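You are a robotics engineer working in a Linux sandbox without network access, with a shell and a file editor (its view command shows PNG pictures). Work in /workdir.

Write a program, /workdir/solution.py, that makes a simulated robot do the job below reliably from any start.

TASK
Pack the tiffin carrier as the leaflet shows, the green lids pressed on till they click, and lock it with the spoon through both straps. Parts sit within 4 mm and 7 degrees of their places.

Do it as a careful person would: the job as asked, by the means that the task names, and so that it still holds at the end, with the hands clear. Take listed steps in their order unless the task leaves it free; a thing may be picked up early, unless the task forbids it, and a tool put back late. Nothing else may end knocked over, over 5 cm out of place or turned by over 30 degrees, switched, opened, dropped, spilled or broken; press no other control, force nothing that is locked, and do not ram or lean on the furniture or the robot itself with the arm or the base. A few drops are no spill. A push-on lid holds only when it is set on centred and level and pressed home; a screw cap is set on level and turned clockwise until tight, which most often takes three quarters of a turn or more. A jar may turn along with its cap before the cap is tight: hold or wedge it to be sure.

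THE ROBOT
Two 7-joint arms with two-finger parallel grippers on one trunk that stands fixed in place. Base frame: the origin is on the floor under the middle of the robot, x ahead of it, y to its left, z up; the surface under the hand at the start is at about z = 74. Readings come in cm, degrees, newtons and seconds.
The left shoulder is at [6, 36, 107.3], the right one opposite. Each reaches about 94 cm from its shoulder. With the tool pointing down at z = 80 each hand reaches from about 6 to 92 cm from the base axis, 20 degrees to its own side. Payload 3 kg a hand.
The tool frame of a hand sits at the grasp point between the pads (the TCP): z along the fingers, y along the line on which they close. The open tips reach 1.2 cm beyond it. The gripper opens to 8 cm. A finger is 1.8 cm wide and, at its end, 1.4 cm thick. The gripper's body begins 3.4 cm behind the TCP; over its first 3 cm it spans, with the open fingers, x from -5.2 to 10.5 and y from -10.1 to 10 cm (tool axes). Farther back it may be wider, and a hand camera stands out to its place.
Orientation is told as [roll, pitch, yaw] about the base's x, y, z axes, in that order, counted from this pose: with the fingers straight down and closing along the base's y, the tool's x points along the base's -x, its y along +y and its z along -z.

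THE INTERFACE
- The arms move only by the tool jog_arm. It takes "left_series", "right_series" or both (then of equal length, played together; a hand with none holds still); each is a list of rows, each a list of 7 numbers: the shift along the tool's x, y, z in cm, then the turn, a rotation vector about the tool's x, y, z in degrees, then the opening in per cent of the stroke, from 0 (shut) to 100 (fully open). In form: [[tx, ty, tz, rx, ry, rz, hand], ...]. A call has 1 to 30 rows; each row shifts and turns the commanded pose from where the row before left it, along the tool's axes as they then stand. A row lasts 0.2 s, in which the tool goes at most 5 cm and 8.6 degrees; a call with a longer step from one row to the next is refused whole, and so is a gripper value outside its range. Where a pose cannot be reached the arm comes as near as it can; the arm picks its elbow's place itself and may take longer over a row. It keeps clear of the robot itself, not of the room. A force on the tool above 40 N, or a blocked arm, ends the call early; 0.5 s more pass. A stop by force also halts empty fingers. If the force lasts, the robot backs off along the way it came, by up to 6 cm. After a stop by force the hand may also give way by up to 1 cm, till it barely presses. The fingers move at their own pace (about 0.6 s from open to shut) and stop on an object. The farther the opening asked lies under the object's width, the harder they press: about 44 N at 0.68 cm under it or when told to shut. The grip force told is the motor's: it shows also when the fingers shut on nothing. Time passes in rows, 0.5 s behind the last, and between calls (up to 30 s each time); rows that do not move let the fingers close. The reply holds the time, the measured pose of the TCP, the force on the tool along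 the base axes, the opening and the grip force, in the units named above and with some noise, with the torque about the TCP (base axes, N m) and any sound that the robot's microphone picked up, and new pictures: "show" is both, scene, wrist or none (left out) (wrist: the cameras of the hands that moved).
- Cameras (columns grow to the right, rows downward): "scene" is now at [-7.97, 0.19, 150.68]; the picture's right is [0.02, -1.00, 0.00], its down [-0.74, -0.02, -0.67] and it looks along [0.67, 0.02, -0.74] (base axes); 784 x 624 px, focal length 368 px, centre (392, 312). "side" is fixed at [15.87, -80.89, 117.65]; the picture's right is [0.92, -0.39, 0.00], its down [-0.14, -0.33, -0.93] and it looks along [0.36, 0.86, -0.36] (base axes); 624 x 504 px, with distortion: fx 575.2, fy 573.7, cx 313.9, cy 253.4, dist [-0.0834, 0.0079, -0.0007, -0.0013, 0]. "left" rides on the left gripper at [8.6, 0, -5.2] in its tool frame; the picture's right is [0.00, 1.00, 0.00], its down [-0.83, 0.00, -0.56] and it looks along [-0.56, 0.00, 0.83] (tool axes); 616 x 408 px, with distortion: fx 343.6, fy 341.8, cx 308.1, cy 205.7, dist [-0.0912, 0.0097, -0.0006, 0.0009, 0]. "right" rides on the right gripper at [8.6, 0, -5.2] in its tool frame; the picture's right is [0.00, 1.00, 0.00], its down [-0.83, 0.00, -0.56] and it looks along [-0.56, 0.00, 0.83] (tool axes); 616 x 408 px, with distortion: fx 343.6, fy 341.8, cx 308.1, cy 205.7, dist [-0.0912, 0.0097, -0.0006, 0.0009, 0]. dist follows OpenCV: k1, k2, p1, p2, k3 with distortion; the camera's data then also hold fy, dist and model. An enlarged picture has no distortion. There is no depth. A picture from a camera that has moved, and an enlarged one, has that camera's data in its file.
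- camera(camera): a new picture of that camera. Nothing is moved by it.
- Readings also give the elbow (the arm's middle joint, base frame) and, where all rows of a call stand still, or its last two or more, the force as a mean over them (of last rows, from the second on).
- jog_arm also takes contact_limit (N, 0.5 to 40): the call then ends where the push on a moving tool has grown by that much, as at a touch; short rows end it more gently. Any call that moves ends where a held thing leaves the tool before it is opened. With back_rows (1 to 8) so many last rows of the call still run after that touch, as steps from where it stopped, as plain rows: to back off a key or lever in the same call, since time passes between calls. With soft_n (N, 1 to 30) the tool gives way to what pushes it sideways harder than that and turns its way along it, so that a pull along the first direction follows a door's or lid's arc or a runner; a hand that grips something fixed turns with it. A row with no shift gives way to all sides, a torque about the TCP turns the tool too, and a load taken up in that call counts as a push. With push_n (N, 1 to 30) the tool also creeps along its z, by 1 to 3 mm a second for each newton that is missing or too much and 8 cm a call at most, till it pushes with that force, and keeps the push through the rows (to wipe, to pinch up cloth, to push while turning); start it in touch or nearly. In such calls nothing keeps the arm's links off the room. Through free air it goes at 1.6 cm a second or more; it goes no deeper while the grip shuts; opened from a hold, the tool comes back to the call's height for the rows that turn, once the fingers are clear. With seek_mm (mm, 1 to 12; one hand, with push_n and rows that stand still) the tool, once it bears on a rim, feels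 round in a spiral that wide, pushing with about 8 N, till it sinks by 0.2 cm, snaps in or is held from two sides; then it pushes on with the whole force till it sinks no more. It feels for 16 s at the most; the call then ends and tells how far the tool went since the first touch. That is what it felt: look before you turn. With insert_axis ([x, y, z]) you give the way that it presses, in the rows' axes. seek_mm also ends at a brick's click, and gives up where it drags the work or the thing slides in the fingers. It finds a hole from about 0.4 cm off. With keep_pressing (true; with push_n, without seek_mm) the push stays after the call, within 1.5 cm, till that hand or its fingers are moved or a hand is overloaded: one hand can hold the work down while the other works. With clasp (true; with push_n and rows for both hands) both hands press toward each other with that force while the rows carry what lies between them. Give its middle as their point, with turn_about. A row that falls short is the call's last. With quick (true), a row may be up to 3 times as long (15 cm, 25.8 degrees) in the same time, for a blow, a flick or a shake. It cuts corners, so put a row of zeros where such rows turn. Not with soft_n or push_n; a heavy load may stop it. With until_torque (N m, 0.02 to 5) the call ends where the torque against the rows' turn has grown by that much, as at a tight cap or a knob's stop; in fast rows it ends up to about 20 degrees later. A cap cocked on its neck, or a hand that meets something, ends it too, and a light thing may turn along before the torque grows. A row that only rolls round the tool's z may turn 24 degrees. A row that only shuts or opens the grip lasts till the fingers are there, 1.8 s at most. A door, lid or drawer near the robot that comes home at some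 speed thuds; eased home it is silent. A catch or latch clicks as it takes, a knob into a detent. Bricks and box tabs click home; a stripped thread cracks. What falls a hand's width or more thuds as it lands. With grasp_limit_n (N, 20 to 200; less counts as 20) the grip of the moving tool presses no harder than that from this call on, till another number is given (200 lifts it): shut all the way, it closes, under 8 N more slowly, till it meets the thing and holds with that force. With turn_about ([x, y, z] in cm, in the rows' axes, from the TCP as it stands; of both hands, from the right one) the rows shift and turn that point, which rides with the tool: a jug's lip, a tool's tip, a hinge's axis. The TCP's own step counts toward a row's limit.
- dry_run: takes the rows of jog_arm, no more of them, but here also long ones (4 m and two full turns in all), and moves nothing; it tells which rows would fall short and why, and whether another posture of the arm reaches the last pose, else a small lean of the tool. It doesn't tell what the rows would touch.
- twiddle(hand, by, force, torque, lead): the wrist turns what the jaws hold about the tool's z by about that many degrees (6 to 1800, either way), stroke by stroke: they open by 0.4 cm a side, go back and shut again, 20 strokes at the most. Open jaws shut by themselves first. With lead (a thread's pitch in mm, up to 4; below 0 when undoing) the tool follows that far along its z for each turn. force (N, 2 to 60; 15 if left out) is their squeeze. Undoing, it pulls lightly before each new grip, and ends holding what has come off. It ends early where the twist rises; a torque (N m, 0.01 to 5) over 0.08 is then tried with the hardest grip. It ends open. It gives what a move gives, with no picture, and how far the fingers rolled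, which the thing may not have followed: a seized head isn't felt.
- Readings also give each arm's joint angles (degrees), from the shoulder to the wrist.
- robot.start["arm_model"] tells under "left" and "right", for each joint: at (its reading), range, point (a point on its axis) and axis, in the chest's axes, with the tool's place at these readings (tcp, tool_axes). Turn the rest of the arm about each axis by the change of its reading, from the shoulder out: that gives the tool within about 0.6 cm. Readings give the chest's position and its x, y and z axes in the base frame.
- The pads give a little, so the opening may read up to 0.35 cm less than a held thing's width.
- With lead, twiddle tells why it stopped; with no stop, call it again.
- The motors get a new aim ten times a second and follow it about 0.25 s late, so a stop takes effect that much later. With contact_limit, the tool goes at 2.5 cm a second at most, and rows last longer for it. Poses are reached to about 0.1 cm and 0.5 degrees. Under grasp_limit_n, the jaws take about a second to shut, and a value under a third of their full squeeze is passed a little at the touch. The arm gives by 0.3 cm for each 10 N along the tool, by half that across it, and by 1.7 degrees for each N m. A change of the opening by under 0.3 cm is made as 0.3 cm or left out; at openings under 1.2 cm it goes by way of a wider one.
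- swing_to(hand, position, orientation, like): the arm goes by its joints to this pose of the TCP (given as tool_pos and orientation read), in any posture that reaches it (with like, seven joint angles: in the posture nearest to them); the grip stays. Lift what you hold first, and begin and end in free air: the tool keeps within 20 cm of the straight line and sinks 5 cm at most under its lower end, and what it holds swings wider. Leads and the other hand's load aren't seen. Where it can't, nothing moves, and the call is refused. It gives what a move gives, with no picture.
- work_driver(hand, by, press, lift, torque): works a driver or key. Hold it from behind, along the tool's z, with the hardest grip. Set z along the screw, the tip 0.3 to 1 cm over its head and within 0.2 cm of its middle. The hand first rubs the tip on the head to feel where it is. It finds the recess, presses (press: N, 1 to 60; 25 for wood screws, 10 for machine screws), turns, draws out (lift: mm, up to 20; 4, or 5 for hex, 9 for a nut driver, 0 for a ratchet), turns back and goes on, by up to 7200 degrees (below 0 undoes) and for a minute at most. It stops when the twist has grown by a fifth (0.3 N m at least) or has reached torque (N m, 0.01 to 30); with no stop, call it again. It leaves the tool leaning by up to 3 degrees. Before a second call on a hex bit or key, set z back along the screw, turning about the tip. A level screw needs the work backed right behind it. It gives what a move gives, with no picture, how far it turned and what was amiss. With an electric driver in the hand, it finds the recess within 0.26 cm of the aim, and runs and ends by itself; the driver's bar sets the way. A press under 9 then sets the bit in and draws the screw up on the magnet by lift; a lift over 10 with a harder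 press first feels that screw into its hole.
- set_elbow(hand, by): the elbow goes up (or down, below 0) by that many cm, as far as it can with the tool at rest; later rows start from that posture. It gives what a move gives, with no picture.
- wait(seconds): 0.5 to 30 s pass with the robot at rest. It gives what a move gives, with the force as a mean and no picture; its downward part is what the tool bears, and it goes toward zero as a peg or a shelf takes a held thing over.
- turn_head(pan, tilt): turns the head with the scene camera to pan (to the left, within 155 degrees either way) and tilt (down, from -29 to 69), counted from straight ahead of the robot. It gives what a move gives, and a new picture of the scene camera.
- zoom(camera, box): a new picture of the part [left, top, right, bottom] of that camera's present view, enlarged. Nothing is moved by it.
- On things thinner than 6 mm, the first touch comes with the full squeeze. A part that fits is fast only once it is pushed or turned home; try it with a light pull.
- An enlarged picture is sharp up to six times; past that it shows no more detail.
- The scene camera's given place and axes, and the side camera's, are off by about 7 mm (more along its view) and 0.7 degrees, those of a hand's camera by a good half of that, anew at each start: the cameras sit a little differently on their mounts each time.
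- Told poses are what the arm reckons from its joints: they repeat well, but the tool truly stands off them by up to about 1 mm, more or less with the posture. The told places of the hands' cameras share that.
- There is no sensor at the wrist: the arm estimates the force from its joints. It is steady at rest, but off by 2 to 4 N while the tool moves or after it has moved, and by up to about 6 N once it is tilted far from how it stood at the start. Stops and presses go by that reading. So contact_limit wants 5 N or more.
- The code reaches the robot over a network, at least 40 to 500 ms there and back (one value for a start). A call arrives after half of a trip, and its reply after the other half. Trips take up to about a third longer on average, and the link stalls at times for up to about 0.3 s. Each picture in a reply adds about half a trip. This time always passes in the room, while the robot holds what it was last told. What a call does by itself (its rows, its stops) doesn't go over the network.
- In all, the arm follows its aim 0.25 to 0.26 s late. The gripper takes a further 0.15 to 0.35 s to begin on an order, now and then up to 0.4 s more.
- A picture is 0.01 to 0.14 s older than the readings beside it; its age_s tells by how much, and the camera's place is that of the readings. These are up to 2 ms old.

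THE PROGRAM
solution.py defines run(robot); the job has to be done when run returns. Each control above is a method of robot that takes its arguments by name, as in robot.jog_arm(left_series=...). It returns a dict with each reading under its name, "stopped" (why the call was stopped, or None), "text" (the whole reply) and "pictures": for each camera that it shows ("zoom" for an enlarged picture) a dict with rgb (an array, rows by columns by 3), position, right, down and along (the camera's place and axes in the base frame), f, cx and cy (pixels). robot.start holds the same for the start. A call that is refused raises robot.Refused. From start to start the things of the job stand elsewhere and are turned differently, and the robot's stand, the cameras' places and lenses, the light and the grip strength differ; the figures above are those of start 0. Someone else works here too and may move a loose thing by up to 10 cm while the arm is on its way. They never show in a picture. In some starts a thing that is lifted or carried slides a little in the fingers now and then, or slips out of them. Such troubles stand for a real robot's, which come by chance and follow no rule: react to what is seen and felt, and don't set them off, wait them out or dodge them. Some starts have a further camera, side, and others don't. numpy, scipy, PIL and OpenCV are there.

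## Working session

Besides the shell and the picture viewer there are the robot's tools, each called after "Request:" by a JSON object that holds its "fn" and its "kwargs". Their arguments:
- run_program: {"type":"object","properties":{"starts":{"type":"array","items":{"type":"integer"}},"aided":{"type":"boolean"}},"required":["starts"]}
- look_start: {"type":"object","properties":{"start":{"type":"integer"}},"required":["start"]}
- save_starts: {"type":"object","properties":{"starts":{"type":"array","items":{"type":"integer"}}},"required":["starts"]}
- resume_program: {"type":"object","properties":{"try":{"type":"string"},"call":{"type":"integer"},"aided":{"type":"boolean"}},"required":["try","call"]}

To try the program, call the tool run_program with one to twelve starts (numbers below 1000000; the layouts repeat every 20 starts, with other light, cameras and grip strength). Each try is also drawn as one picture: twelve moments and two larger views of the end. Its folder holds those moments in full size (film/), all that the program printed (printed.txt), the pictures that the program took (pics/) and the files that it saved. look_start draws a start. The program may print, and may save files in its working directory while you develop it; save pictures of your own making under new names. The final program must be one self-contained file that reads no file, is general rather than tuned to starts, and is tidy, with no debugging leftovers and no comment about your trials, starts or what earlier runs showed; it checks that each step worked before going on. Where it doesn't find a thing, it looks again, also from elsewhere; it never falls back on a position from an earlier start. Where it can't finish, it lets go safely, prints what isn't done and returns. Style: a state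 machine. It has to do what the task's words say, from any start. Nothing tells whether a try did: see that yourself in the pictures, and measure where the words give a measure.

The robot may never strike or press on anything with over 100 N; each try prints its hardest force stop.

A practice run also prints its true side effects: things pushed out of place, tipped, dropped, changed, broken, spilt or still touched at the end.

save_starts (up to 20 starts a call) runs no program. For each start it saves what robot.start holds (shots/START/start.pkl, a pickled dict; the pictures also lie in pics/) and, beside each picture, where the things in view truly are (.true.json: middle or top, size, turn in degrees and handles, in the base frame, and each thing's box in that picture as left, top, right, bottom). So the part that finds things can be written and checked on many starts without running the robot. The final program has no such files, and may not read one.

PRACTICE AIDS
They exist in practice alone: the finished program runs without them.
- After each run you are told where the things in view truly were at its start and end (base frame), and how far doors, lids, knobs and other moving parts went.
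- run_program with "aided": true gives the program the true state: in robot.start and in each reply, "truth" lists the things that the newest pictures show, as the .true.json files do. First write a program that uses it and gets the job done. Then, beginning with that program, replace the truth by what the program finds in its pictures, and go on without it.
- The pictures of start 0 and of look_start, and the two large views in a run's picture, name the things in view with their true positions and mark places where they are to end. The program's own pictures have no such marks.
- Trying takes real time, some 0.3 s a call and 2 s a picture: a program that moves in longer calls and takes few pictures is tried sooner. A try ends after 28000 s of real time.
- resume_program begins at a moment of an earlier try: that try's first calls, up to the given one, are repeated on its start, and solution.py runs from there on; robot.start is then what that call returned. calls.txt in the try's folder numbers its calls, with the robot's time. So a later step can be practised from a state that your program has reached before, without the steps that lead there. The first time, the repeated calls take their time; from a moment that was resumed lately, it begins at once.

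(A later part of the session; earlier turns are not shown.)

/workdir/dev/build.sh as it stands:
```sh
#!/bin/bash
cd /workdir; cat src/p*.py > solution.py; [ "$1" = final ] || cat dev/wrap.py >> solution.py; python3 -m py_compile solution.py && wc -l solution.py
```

View /tmp/a.png

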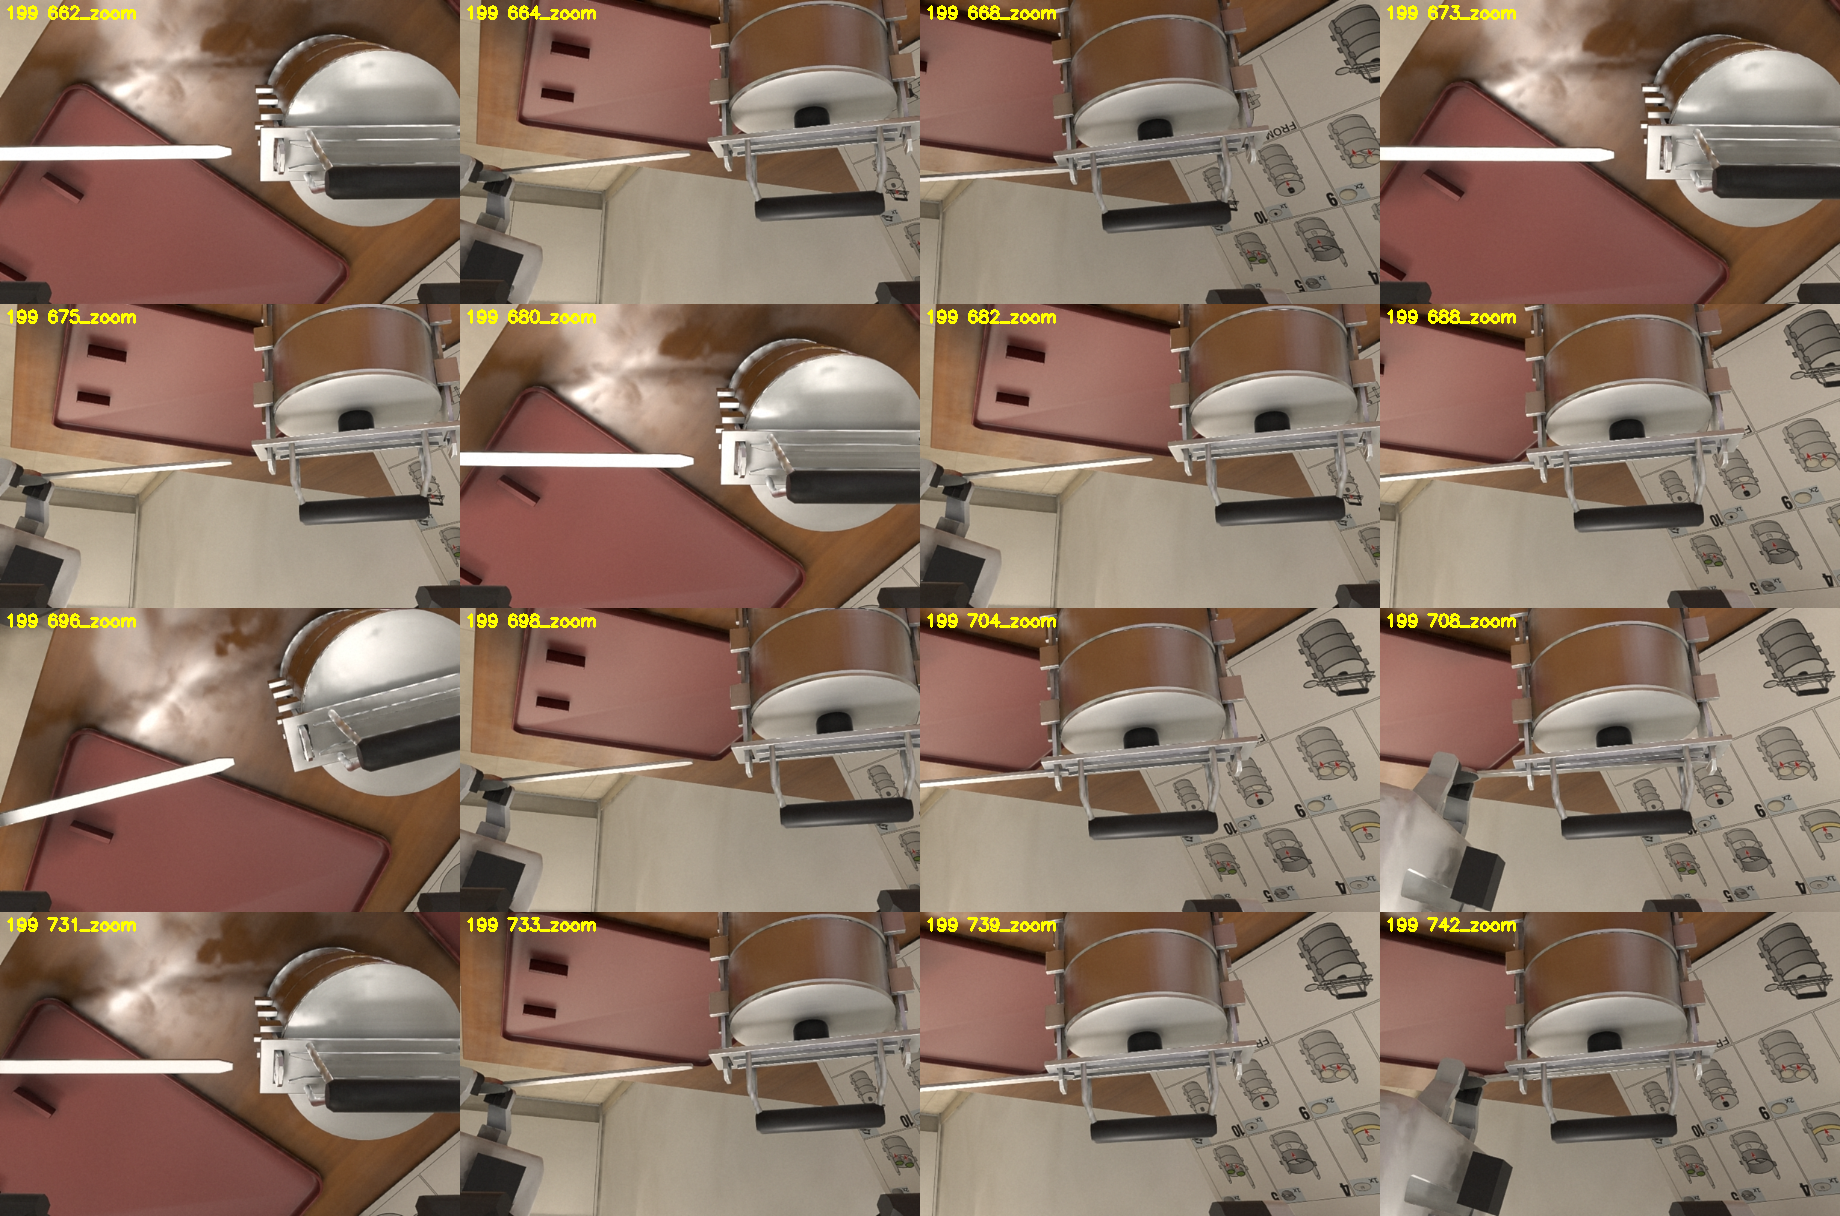

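```bash
cd /workdir && cat dev/wrap.py dev/f.sh; dev/build.sh
```

```text
# ======== dev wrapper ========
import pickle, time, traceback, os, sys
cv2.setNumThreads(1)
_N={'tin tray':'tin tray','lunch tray':'lunch tray','tiffin leaflet':'leaflet','tiffin carrier frame':'carrier','rice tin':'rice tin','small inner plate':'inner plate','empty tiffin tin':'empty tin','tiffin lid':'tiffin lid','tiffin handle':'handle','long locking spoon':'spoon','chutney pot':'chutney pot','small white idli':'idli','green pot lid':'green lid'}
_log=open('log.txt','w',buffering=1); _J={}; _calls=[0,0]; _dump=open('fits.pkl','wb')
def L(*a): print(*a,file=_log)
def r2(x,n=2): return str(np.round(np.asarray(x,float),n).tolist()).replace(' ','')
def _truth(thing):
    best=None
    for t in _J['job'].link.state.get('truth') or []:
        if _N.get(t['name'])==thing.name:
            c=apply(thing.pose,(7.55,0,0) if thing.name=='spoon' else (0,0,0))
            d=np.r_[c[:2]-t['centre'][:2],thing.pose[2,3]-t['foot_top_z'][0]]
            if best is None or np.linalg.norm(d)<np.linalg.norm(best[0]): best=d,t
    if best is None: return ''
    p=thing.shape.period
    return 'err%s'%r2(best[0])+(' yaw%.1f'%(wrap(2*(yaw_of(thing.pose)-best[1]['yaw']))/2) if p else '')+(' TILT%s'%best[1]['tilt'] if best[1]['tilt'] else '')
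def _pack(t): return (t.name,t.pose.copy(),[_pack(p) for p in t.shape.parts] if isinstance(t.shape,Stack) else None)
_call=Link.call
def call(self,control,**a):
    try: r=_call(self,control,**a)
    except Exception as e: L('     REFUSED',control,str(e)[:200]); raise
    _calls[0]+=1
    for p in r.get('pictures',{}).values(): _calls[1]+=1; p['file']='p%d%s'%(_calls[1],a.get('camera','s')[0].upper() if control=='zoom' else a.get('camera','s')[0])
    extra=[l[-90:] for l in r['text'].split('\n') if l.startswith('heard') or 'out of reach' in l]
    if r.get('stopped') or extra:
        s='left' if 'left_series' in a else 'right'
        L('     #%d'%_calls[0],control,(r.get('stopped') or '')[:90],extra,'F',r.get(s+'_wrist_force'),r.get(s+'_tool_pos'))
    j=_J.get('job')
    if j and j.plan and j.todo and j.arm.load and r.get('truth'):
        h=j.arm.pose; c=apply(j.held.pose,j.held.shape.middle)
        ts=[t for t in r['truth'] if _N.get(t['name'])==j.step.name]
        if ts:
            t=min(ts,key=lambda t:np.linalg.norm(np.array(t['centre'])-c)); now=np.r_[apply(inverse(h),t['centre']),t['tilt'],wrap(2*(t['yaw']-yaw_of(h@DOWN)))/2]
            ref=_J.get('inhand')
            if ref is not None and (np.abs(now-ref)>(.2,.2,.2,6.5 if j.step.name=='chutney pot' else 2.5,5)).any(): L('     #%d SLIDE'%_calls[0],j.step.name,_J['state'],r2(now-ref,1),'w',j.arm.width,'z %.0f'%h[2,3]); ref=None
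            if ref is None: _J['inhand']=now
    else: _J['inhand']=None
    return r
Link.call=call
_vi=View.__init__
def vi(self,picture,mount,hiders=()):
    _vi(self,picture,mount,hiders); self.file=picture.get('file')
View.__init__=vi
def _rec(tag,views,thing,others,start,score):
    pickle.dump(dict(tag=tag,state=_J.get('state'),views=[(v.file,v.mount.copy(),[_pack(h) for h in v.hiders]) for v in views],thing=_pack(thing),others=[_pack(o) for o in others],start=start,score=score,truth=_J['job'].link.state.get('truth')),_dump); _dump.flush()
_refine=refine; _last={}
def refine(view,thing,others,*a,**k):
    m=_refine(view,thing,others,*a,**k); _last.setdefault('m',[]).append(m); return m
_locate=World.locate
def locate(self,view,thing,hiders=()):
    old=thing.pose.copy(); _last['m']=[]; ok=_locate(self,view,thing,hiders); m=next((m for m in _last['m'] if m.thing.pose is thing.pose),None) or max(_last['m'],key=lambda m:m.likeness)
    d=inverse(old)@m.thing.pose
    L('   loc',view.file,thing.name,'L%.2f q%.2f n%d'%(m.likeness,m.quality,m.count),'d',r2(d[:3,3]),round(yaw_of(d),1),_truth(m.thing),'' if ok else 'NOT FOUND')
    _rec('loc',[view],m.thing,m.others,old,m.likeness); return ok
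World.locate=locate
_find=World.find
def find(self,views,name,count=1):
    n=len(self.things); _last['det']=[]; _last['m']=[]; ok=_find(self,views,name,count)
    L('   find',views[0].file,name,*[r2(t.pose[:2,3],1)+' '+_truth(t) for t in self.things[n:]],r2(sorted([s for s,_ in _last['det']] or [m.likeness for m in _last['m']])[::-1][:4])); _last['m']=[]; return ok
World.find=find
_ffa=World.find_fallen
def find_fallen(self,views,name):
    _last['quiet']=[]; ok=_ffa(self,views,name); q=_last.pop('quiet'); t=self.things[-1]
    if len(views)>1: L('   fallen',[v.file for v in views],name,r2(sorted(q)[::-1][:3]),ok and r2(t.pose[:3,3],1)+' tilt %.0f '%tilt_of(t.pose)+_truth(t))
    _last['m']=[]; return ok
World.find_fallen=find_fallen
_lo=lookout
def lookout(helper,holder,world,spoon,way,slopes):
    h=_lo(helper,holder,world,spoon,way,slopes)
    L('   lookout',h is not None and r2(apply(inverse(spoon.pose),(h@LENS)[:3,3])-SPOON_TIP,0)); return h
_detect=detect
def detect(*a):
    _last['det']=_detect(*a); return _last['det']
_ff=fit_free
def fit_free(views,thing,others,starts,*a):
    s,p=_ff(views,thing,others,starts,*a)
    if 'quiet' in _last: _last['quiet'].append(s); return s,p
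    d=inverse(starts[0])@p
    L('   free',[v.file for v in views],thing.name,'L%.2f'%s,'d',r2(d[:3,3]),r2(turn_of(d),1),_truth(thing.at(p)),*(['tip',r2(apply(inverse(others[0].pose)@p,SPOON_TIP)-(0,0,17.38))] if thing.name=='spoon' else []))
    _rec('free',views,thing.at(p.copy()),others,starts[0].copy(),s); return s,p
_feel=Arm.feel
def feel(self,goal,*a):
    m=_feel(self,goal,*a); L('   feel %.2f'%m,'miss %.2f'%self.miss(goal),'F',self.reading('wrist_force')); return m
Arm.feel=feel
_grip=Arm.grip
def grip(self,o):
    _grip(self,o); L('   grip',o,self.width,self.reading('gripper_force'),'F',self.reading('wrist_force'))
Arm.grip=grip
_travel=Arm.travel
def travel(self,goal):
    _travel(self,goal)
    if self.miss(goal)>.4 or abs(self.reading('joint angles')[2])>55: L('   travel miss %.2f'%self.miss(goal),r2(goal[:3,3],0),r2(self.reading('joint angles'),0))
Arm.travel=travel
_swing=Arm.swing
def swing(self,goal):
    t=self.link.state['time']; ok=_swing(self,goal); a=self.solve(goal)
    if not ok or np.abs(a-self.reading('joint angles')).max()>12: L('   swing',ok,r2(goal[:3,3],0),a is not None and r2(a,0),r2(self.reading('joint angles'),0),'dt %.0f'%(self.link.state['time']-t))
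    return ok
Arm.swing=swing
_bp=best_plan; _rp=rescue_plan
def rescue_plan(*a): print('rescue',end='; '); return best_plan(*a,f=_rp)
def best_plan(*a,f=_bp):
    p=f(*a)
    if p: L('   plan',p.arm.side,'cost %.1f'%p.cost,'' if p.direct else 'RESCUE','lean %.0f'%turn_of(p.hold@DOWN)[1],r2(p.thing.pose[:3,3],1),'yaw',round(yaw_of(p.thing.pose@p.twist)),'place',r2(p.place[:3,3]),round(yaw_of(p.place)))
    return p
best_plan.__doc__=None
def _state(name):
    f=getattr(Job,name)
    def g(self):
        _J['job']=self; _J['state']=name
        L('#%d t=%.0f cpu=%.0f'%(_calls[0],self.link.state['time'],time.process_time()),name.upper(),self.todo[0].name if self.todo else '')
        if name in('search','slide','set_aside','give_up') and self.visits[getattr(self,name)]<3: print(name,self.todo[0].name if self.todo else '','#%d'%_calls[0],end='; ')
        if name=='choose' and not self.visits[self.approach] and (SKIP and len(STEPS)-len(self.todo)>=SKIP): return None
        return f(self)
    setattr(Job,name,g)
SKIP=0
for _n in 'survey calibrate search choose approach grasp lift set_aside carry align lower aim_spoon thread slide unjam release inspect press recover back_off finish give_up'.split():
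    if hasattr(Job,_n): _state(_n)
_run=run
def run(robot):
    try: _run(robot)
    except Exception: print(traceback.format_exc()[-900:]); L(traceback.format_exc())
    j=_J['job']; print('t=%.0f cpu=%.0f calls=%d'%(j.link.state['time'],time.process_time(),_calls[0])); _log.close(); _dump.close()
f () 
{ 
    awk -v a=$2 -v b=$3 '/^#/{n=substr($1,2)+0} n>=a&&n<=b' runs/$1/log.txt | sed 's/ cpu=[0-9]*//; s/stopped in row \([0-9]*\) ([a-z ]*): the force on the tool changed.*\[\] /TOUCH row \1 /' | cut -c1-${4:-150}
}
2273 solution.py
```

Request:
{"fn": "run_program", "kwargs": {"starts": [191,199,200], "aided": true}}

```text
start 191: the program ran to its end; ended at 1296 s after 658 calls; force stops 0; side effects: none; picture: runs/058_start191/film.png
truly, at the start (base frame, cm): tiffin carrier frame middle [62.7, -3.0, 83.3], turned -162.0 degrees; rice tin middle [47.0, 14.1, 77.0], turned -90.0 degrees; small inner plate middle [65.4, -39.3, 75.2], turned -150.0 degrees; empty tiffin tin middle [47.0, 30.5, 77.0], turned -90.0 degrees; empty tiffin tin middle [62.6, 14.1, 77.0], turned -90.0 degrees; tiffin lid middle [60.4, 32.9, 75.6], turned -2.0 degrees; tiffin handle middle [65.8, -23.9, 77.3], turned -90.0 degrees; long locking spoon middle [43.3, -30.8, 75.7], turned -90.0 degrees; chutney pot middle [50.3, -19.7, 75.7], turned -90.0 degrees; small white idli middle [50.3, -35.1, 75.5], turned 11.0 degrees; chutney pot middle [50.3, -27.2, 75.7], turned -90.0 degrees; small white idli middle [51.8, -42.2, 75.5], turned -90.0 degrees; green pot lid middle [58.1, -19.7, 74.9], turned -90.0 degrees; green pot lid middle [58.1, -27.2, 74.9], turned -90.0 degrees; lunch tray middle [54.8, -30.7, 74.9], turned -90.0 degrees; tin tray middle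 [54.8, 22.3, 74.7], turned -90.0 degrees
truly, at the end (base frame, cm): tiffin carrier frame middle [62.7, -3.0, 83.3], turned -162.0 degrees; rice tin middle [62.7, -3.0, 77.0], turned 18.0 degrees; small inner plate middle [62.8, -2.9, 78.0], turned -132.0 degrees; empty tiffin tin middle [62.7, -3.0, 86.2], turned 18.0 degrees; empty tiffin tin middle [62.7, -3.0, 81.6], turned 18.0 degrees; tiffin lid middle [62.7, -2.9, 89.4], turned -116.0 degrees; tiffin handle middle [62.7, -2.9, 93.7], turned -162.0 degrees; long locking spoon middle [60.5, -3.7, 91.1], turned -162.0 degrees; chutney pot middle [60.1, -3.9, 80.9], turned -176.0 degrees; small white idli middle [65.4, -2.3, 85.3], turned 148.0 degrees; chutney pot middle [65.0, -2.3, 80.9], turned 138.0 degrees; small white idli middle [60.3, -3.8, 85.3], turned -163.0 degrees; green pot lid middle [65.0, -2.3, 82.2], turned 4.0 degrees; green pot lid middle [60.1, -3.9, 82.2], turned 134.0 degrees; yellow t-shirt middle [60.4, 71.7, 76.8], its own corners (two of the hem, then the upper outer ends) [[58.1, 66.6, 74.1], [52.6, 76.8, 74.2], [52.2, 76.1, 74.2], [65.1, 69.3, 74.1]], the middle of its top edge [66.2, 76.5, 74.5], 19% lying open
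The chutney pot slipped out of the hand.
search chutney pot #166; The chutney pot slipped out of the hand.
search chutney pot #187; search tiffin lid #502; The tiffin lid slipped out of the hand.
search tiffin lid #529; The carrier is packed and locked.
t=1296 cpu=131 calls=658

start 199: the program ran to its end; ended at 1183 s after 616 calls; force stops 0; side effects: none; picture: runs/058_start199/film.png
truly, at the start (base frame, cm): tiffin carrier frame middle [61.8, -2.5, 83.3], turned -142.0 degrees; rice tin middle [50.0, 19.2, 77.0], turned -95.0 degrees; small inner plate middle [68.8, -36.9, 75.2], turned 174.0 degrees; empty tiffin tin middle [51.5, 35.6, 77.0], turned -95.0 degrees; empty tiffin tin middle [65.5, 17.8, 77.0], turned -95.0 degrees; tiffin lid middle [67.1, 34.1, 75.6], turned -95.0 degrees; tiffin handle middle [70.4, -22.3, 77.3], turned -88.0 degrees; long locking spoon middle [48.1, -29.9, 75.7], turned -88.0 degrees; chutney pot middle [54.8, -18.6, 75.7], turned -88.0 degrees; small white idli middle [56.6, -29.4, 75.5], turned 59.0 degrees; chutney pot middle [64.6, -26.6, 75.7], turned -15.0 degrees; small white idli middle [56.9, -41.0, 75.5], turned -88.0 degrees; green pot lid middle [62.5, -18.3, 74.9], turned -88.0 degrees; green pot lid middle [80.6, -31.2, 74.5], turned 18.0 degrees; tin tray middle [58.5, 26.7, 74.7], turned -95.0 degrees; lunch tray middle [59.6, -29.4, 74.9], turned -88.0 degrees
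truly, at the end (base frame, cm): tiffin carrier frame middle [61.8, -2.6, 83.3], turned -141.0 degrees; rice tin middle [61.9, -2.6, 77.0], turned -141.0 degrees; small inner plate middle [61.9, -2.5, 78.0], turned 152.0 degrees; empty tiffin tin middle [61.8, -2.6, 86.2], turned -142.0 degrees; empty tiffin tin middle [61.8, -2.5, 81.6], turned -141.0 degrees; tiffin lid middle [61.8, -2.5, 89.4], turned -45.0 degrees; tiffin handle middle [61.8, -2.6, 93.7], turned -141.0 degrees; long locking spoon middle [60.1, -3.9, 91.1], turned -141.0 degrees; chutney pot middle [63.7, -0.9, 80.9], turned -151.0 degrees; small white idli middle [63.9, -1.0, 85.3], turned -97.0 degrees; chutney pot middle [59.9, -4.1, 80.9], turned -170.0 degrees; small white idli middle [59.9, -4.1, 85.3], turned -140.0 degrees; green pot lid middle [63.7, -0.9, 82.2], turned 25.0 degrees; green pot lid middle [59.9, -4.1, 82.3], turned -124.0 degrees
set_aside tiffin lid #473; set_aside tiffin lid #493; The carrier is packed and locked.
t=1183 cpu=111 calls=616

start 200: the program ran to its end; ended at 1246 s after 655 calls; force stops 0; side effects: none; picture: runs/058_start200/film.png
truly, at the start (base frame, cm): tiffin carrier frame middle [61.7, 0.0, 83.3], turned 105.0 degrees; rice tin middle [46.0, 21.1, 77.0], turned -93.0 degrees; small inner plate middle [64.0, -34.5, 75.2], turned -90.0 degrees; empty tiffin tin middle [46.8, 37.5, 77.0], turned -93.0 degrees; empty tiffin tin middle [63.9, 20.8, 77.0], turned -77.0 degrees; tiffin lid middle [62.9, 39.1, 75.6], turned -175.0 degrees; tiffin handle middle [65.8, -18.9, 77.3], turned -90.0 degrees; long locking spoon middle [43.3, -25.8, 75.7], turned -90.0 degrees; chutney pot middle [50.3, -14.7, 75.7], turned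 -90.0 degrees; small white idli middle [51.8, -29.7, 75.5], turned -90.0 degrees; chutney pot middle [50.3, -22.2, 75.7], turned -90.0 degrees; small white idli middle [51.8, -37.2, 75.5], turned -90.0 degrees; green pot lid middle [58.1, -14.7, 74.9], turned -90.0 degrees; green pot lid middle [73.5, -23.9, 74.5], turned -95.0 degrees; tin tray middle [54.2, 28.9, 74.7], turned -93.0 degrees; lunch tray middle [54.8, -25.7, 74.9], turned -90.0 degrees
truly, at the end (base frame, cm): tiffin carrier frame middle [61.7, -0.4, 83.3], turned 104.0 degrees; rice tin middle [61.8, -0.4, 77.0], turned -76.0 degrees; small inner plate middle [61.6, -0.4, 78.0], turned -49.0 degrees; empty tiffin tin middle [61.7, -0.4, 86.2], turned 103.0 degrees; empty tiffin tin middle [61.7, -0.5, 81.6], turned -76.0 degrees; tiffin lid middle [61.7, -0.4, 89.4], turned -161.0 degrees; tiffin handle middle [61.7, -0.5, 93.7], turned -76.0 degrees; long locking spoon middle [61.2, 1.6, 91.1], turned 104.0 degrees; chutney pot middle [62.2, -3.0, 80.9], turned -62.0 degrees; small white idli middle [61.0, 2.2, 85.3], turned 134.0 degrees; chutney pot middle [61.1, 2.0, 80.9], turned -61.0 degrees; small white idli middle [62.3, -2.7, 85.3], turned -77.0 degrees; green pot lid middle [62.2, -3.0, 82.2], turned 63.0 degrees; green pot lid middle [61.1, 2.0, 82.3], turned -173.0 degrees; yellow t-shirt middle [60.4, 76.7, 76.8], its own corners (two of the hem, then the upper outer ends) [[58.1, 71.6, 74.1], [52.6, 81.8, 74.2], [52.2, 81.1, 74.2], [65.1, 74.3, 74.1]], the middle of its top edge [66.2, 81.5, 74.5], 19% lying open
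rescue; set_aside empty tin #341; The empty tin did not go home.
set_aside empty tin #384; rescue; set_aside tiffin lid #525; The carrier is packed and locked.
t=1246 cpu=127 calls=654
```

```bash
cd /workdir && for s in 199 200; do echo == $s; awk '/CARRY spoon/{p=1} p' runs/058_start$s/log.txt | sed 's/ cpu=[0-9]*//' | cut -c1-140 | head -22; done; echo; grep -l "spoon did not" runs/0[345]*/printed.txt | wc -l; grep -c "spoon did not" runs/0[345]*/printed.txt | grep -v ":0"
```

```text
== 199
#584 t=1111 CARRY spoon
   loc p109r carrier L0.50 q0.50 n574 d [-0.27,0.01,0.03] -0.1 err[-0.19,-0.11,-0.01] yaw-0.6 
#587 t=1117 ALIGN spoon
#589 t=1122 AIM_SPOON spoon
   lookout [-0.0,8.0,26.0]
   lookout [8.0,32.0,12.0]
   loc p110L carrier L0.68 q0.68 n808 d [0.03,-0.05,0.01] 0.4 err[0.07,0.04,-0.0] yaw-0.1 
   free ['p110L', 'p111L'] spoon L0.75 d [-0.04,-0.05,-0.01] [-0.1,0.0,0.6] err[0.02,-0.04,0.01] yaw-0.2 tip [-8.39,0.07,0.03]
#599 t=1144 THREAD spoon
   feel 0.04 miss 0.05 F [0.7, -2.6, 0.3]
   feel -0.04 miss 0.10 F [0.7, -1.5, -1.2]
   feel 0.05 miss 0.05 F [0.7, -2.0, -0.6]
#606 t=1159 RELEASE spoon
   grip 4.2 4.17 0.1 F [0.3, -2.0, -0.7]
#610 t=1168 INSPECT spoon
   loc p114r carrier L0.44 q0.44 n668 d [-0.13,0.08,-0.02] -0.5 err[-0.16,0.06,-0.03] yaw-0.6 
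   loc p115r carrier L0.54 q0.54 n723 d [0.15,-0.26,0.0] -0.2 err[0.12,-0.05,-0.02] yaw-0.9 
   free ['p114r', 'p115r'] spoon L0.50 d [0.06,0.06,-0.08] [0.2,0.8,0.0] err[0.16,0.13,-0.13] yaw-0.6 tip [7.67,0.07,-0.31]
#615 t=1177 CHOOSE 
#615 t=1177 FINISH 
== 200
#617 t=1149 CARRY spoon
   loc p112l carrier L0.43 q0.43 n531 d [0.06,0.12,0.05] 0.4 err[-0.03,0.07,0.01] yaw0.4 
#620 t=1158 ALIGN spoon
#622 t=1163 AIM_SPOON spoon
   lookout [8.0,0.0,26.0]
   lookout [-0.0,-33.0,12.0]
   loc p113R carrier L0.50 q0.50 n548 d [-0.06,-0.16,-0.02] -0.8 err[-0.21,0.15,-0.01] yaw-0.4 
   free ['p113R', 'p114R'] spoon L0.72 d [-0.46,-0.03,-0.08] [1.1,0.3,-0.3] err[-0.12,0.29,0.03] yaw0.0 tip [-8.82,-0.21,-0.15]
#629 t=1175 AIM_SPOON spoon
   lookout [8.0,-0.0,26.0]
   lookout [-0.0,-33.0,12.0]
     REFUSED swing_to it found no way there; nothing moved
   swing False [37.0,3.0,104.0] [53.0,-14.0,0.0,147.0,-52.0,28.0,82.0] [41.0,31.0,2.0,71.0,-15.0,87.0,-58.0] dt 0
   loc p115R carrier L0.49 q0.49 n551 d [0.01,-0.06,0.0] 0.2 err[-0.22,0.15,-0.01] yaw-0.4 
   free ['p115R', 'p116R'] spoon L0.74 d [0.13,-0.1,-0.02] [0.6,0.0,0.2] err[-0.14,0.2,0.02] yaw0.4 TILT1 tip [-8.4,-0.05,-0.11]
#637 t=1203 THREAD spoon
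   feel -0.09 miss 0.11 F [1.5, 0.4, 1.2]
   feel -0.04 miss 0.05 F [0.8, -0.9, 0.0]
   feel -0.02 miss 0.04 F [0.7, -0.6, -1.3]
#644 t=1218 RELEASE spoon
   grip 4.2 4.22 0.0 F [0.7, -0.6, -1.0]
#648 t=1228 INSPECT spoon

18
runs/031_start66/printed.txt:1
runs/031_start69/printed.txt:1
runs/032_start108/printed.txt:3
runs/037_start108/printed.txt:4
runs/037_start120/printed.txt:2
runs/037_start121/printed.txt:3
runs/037_start122/printed.txt:2
runs/038_start123/printed.txt:1
runs/038_start126/printed.txt:1
runs/038_start127/printed.txt:1
runs/038_start128/printed.txt:1
runs/038_start129/printed.txt:1
runs/038_start130/printed.txt:1
runs/040_start146/printed.txt:1
runs/040_start149/printed.txt:4
runs/048_start178/printed.txt:1
runs/057_start199/printed.txt:3
runs/057_start200/printed.txt:1
```

```bash
cd /workdir && python3 - <<'E'
import cv2,numpy as np
t=[]
for r,n,(x,y) in [('057_start199','668_zoom',(150,168)),('057_start199','688_zoom',(160,160)),('057_start199','704_zoom',(140,165)),('057_start199','739_zoom',(145,162)),('057_start199','708_zoom',(330,145)),('057_start199','742_zoom',(325,142))]:
    im=cv2.imread(f'runs/{r}/pics/{n}.png'); s=im.shape[1]/460; x,y=int(x*s),int(y*s); h=int(26*s); w=int(45*s)
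    c=cv2.resize(im[y-h:y+h,x-w:x+w][::-1,::-1],(450,260),interpolation=cv2.INTER_CUBIC); cv2.putText(c,n,(5,18),0,0.55,(0,255,255),2); t.append(c)
for n in ('715_zoom','720_zoom','734_zoom','740_zoom','713_zoom','732_zoom'):
    im=cv2.imread(f'runs/057_start200/pics/{n}.png'); c=cv2.resize(im,(450,298))[19:279].copy(); cv2.putText(c,n,(5,18),0,0.55,(0,255,255),2); t.append(c)
cv2.imwrite('/tmp/a.png',np.vstack([np.hstack(t[i:i+3]) for i in range(0,12,3)]))
E
```

```text
(no output)
```

View /tmp/a.png

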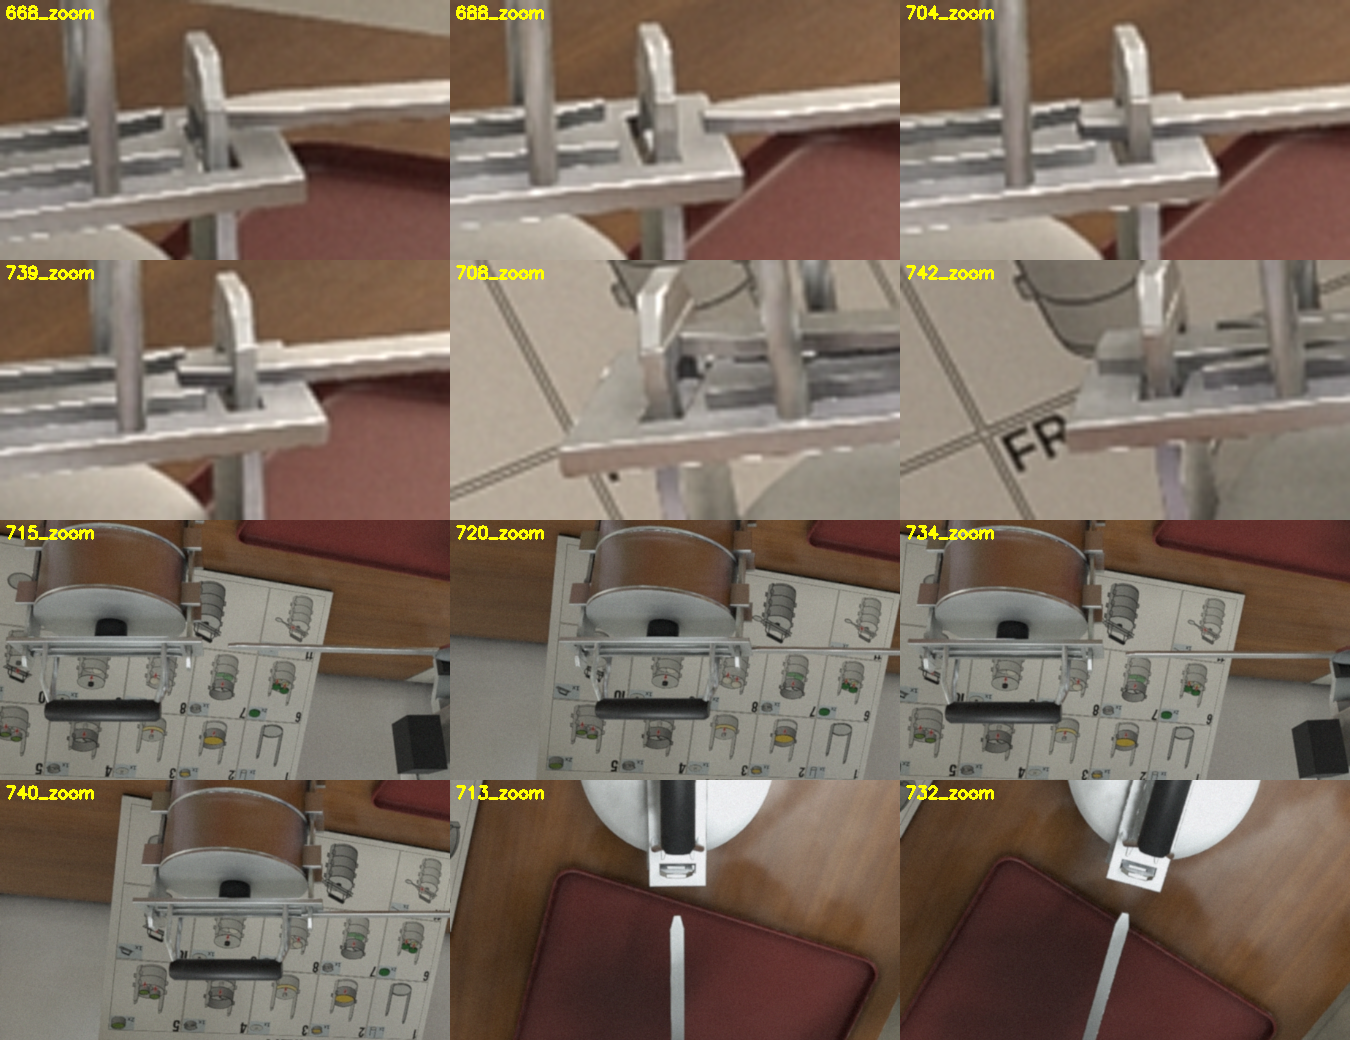

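```bash
cd /workdir && dev/build.sh final && cmp solution.py runs/057_start191/solution.py && cmp solution.py dev/final_056.py && echo identical
```

```text
2147 solution.py
identical
```

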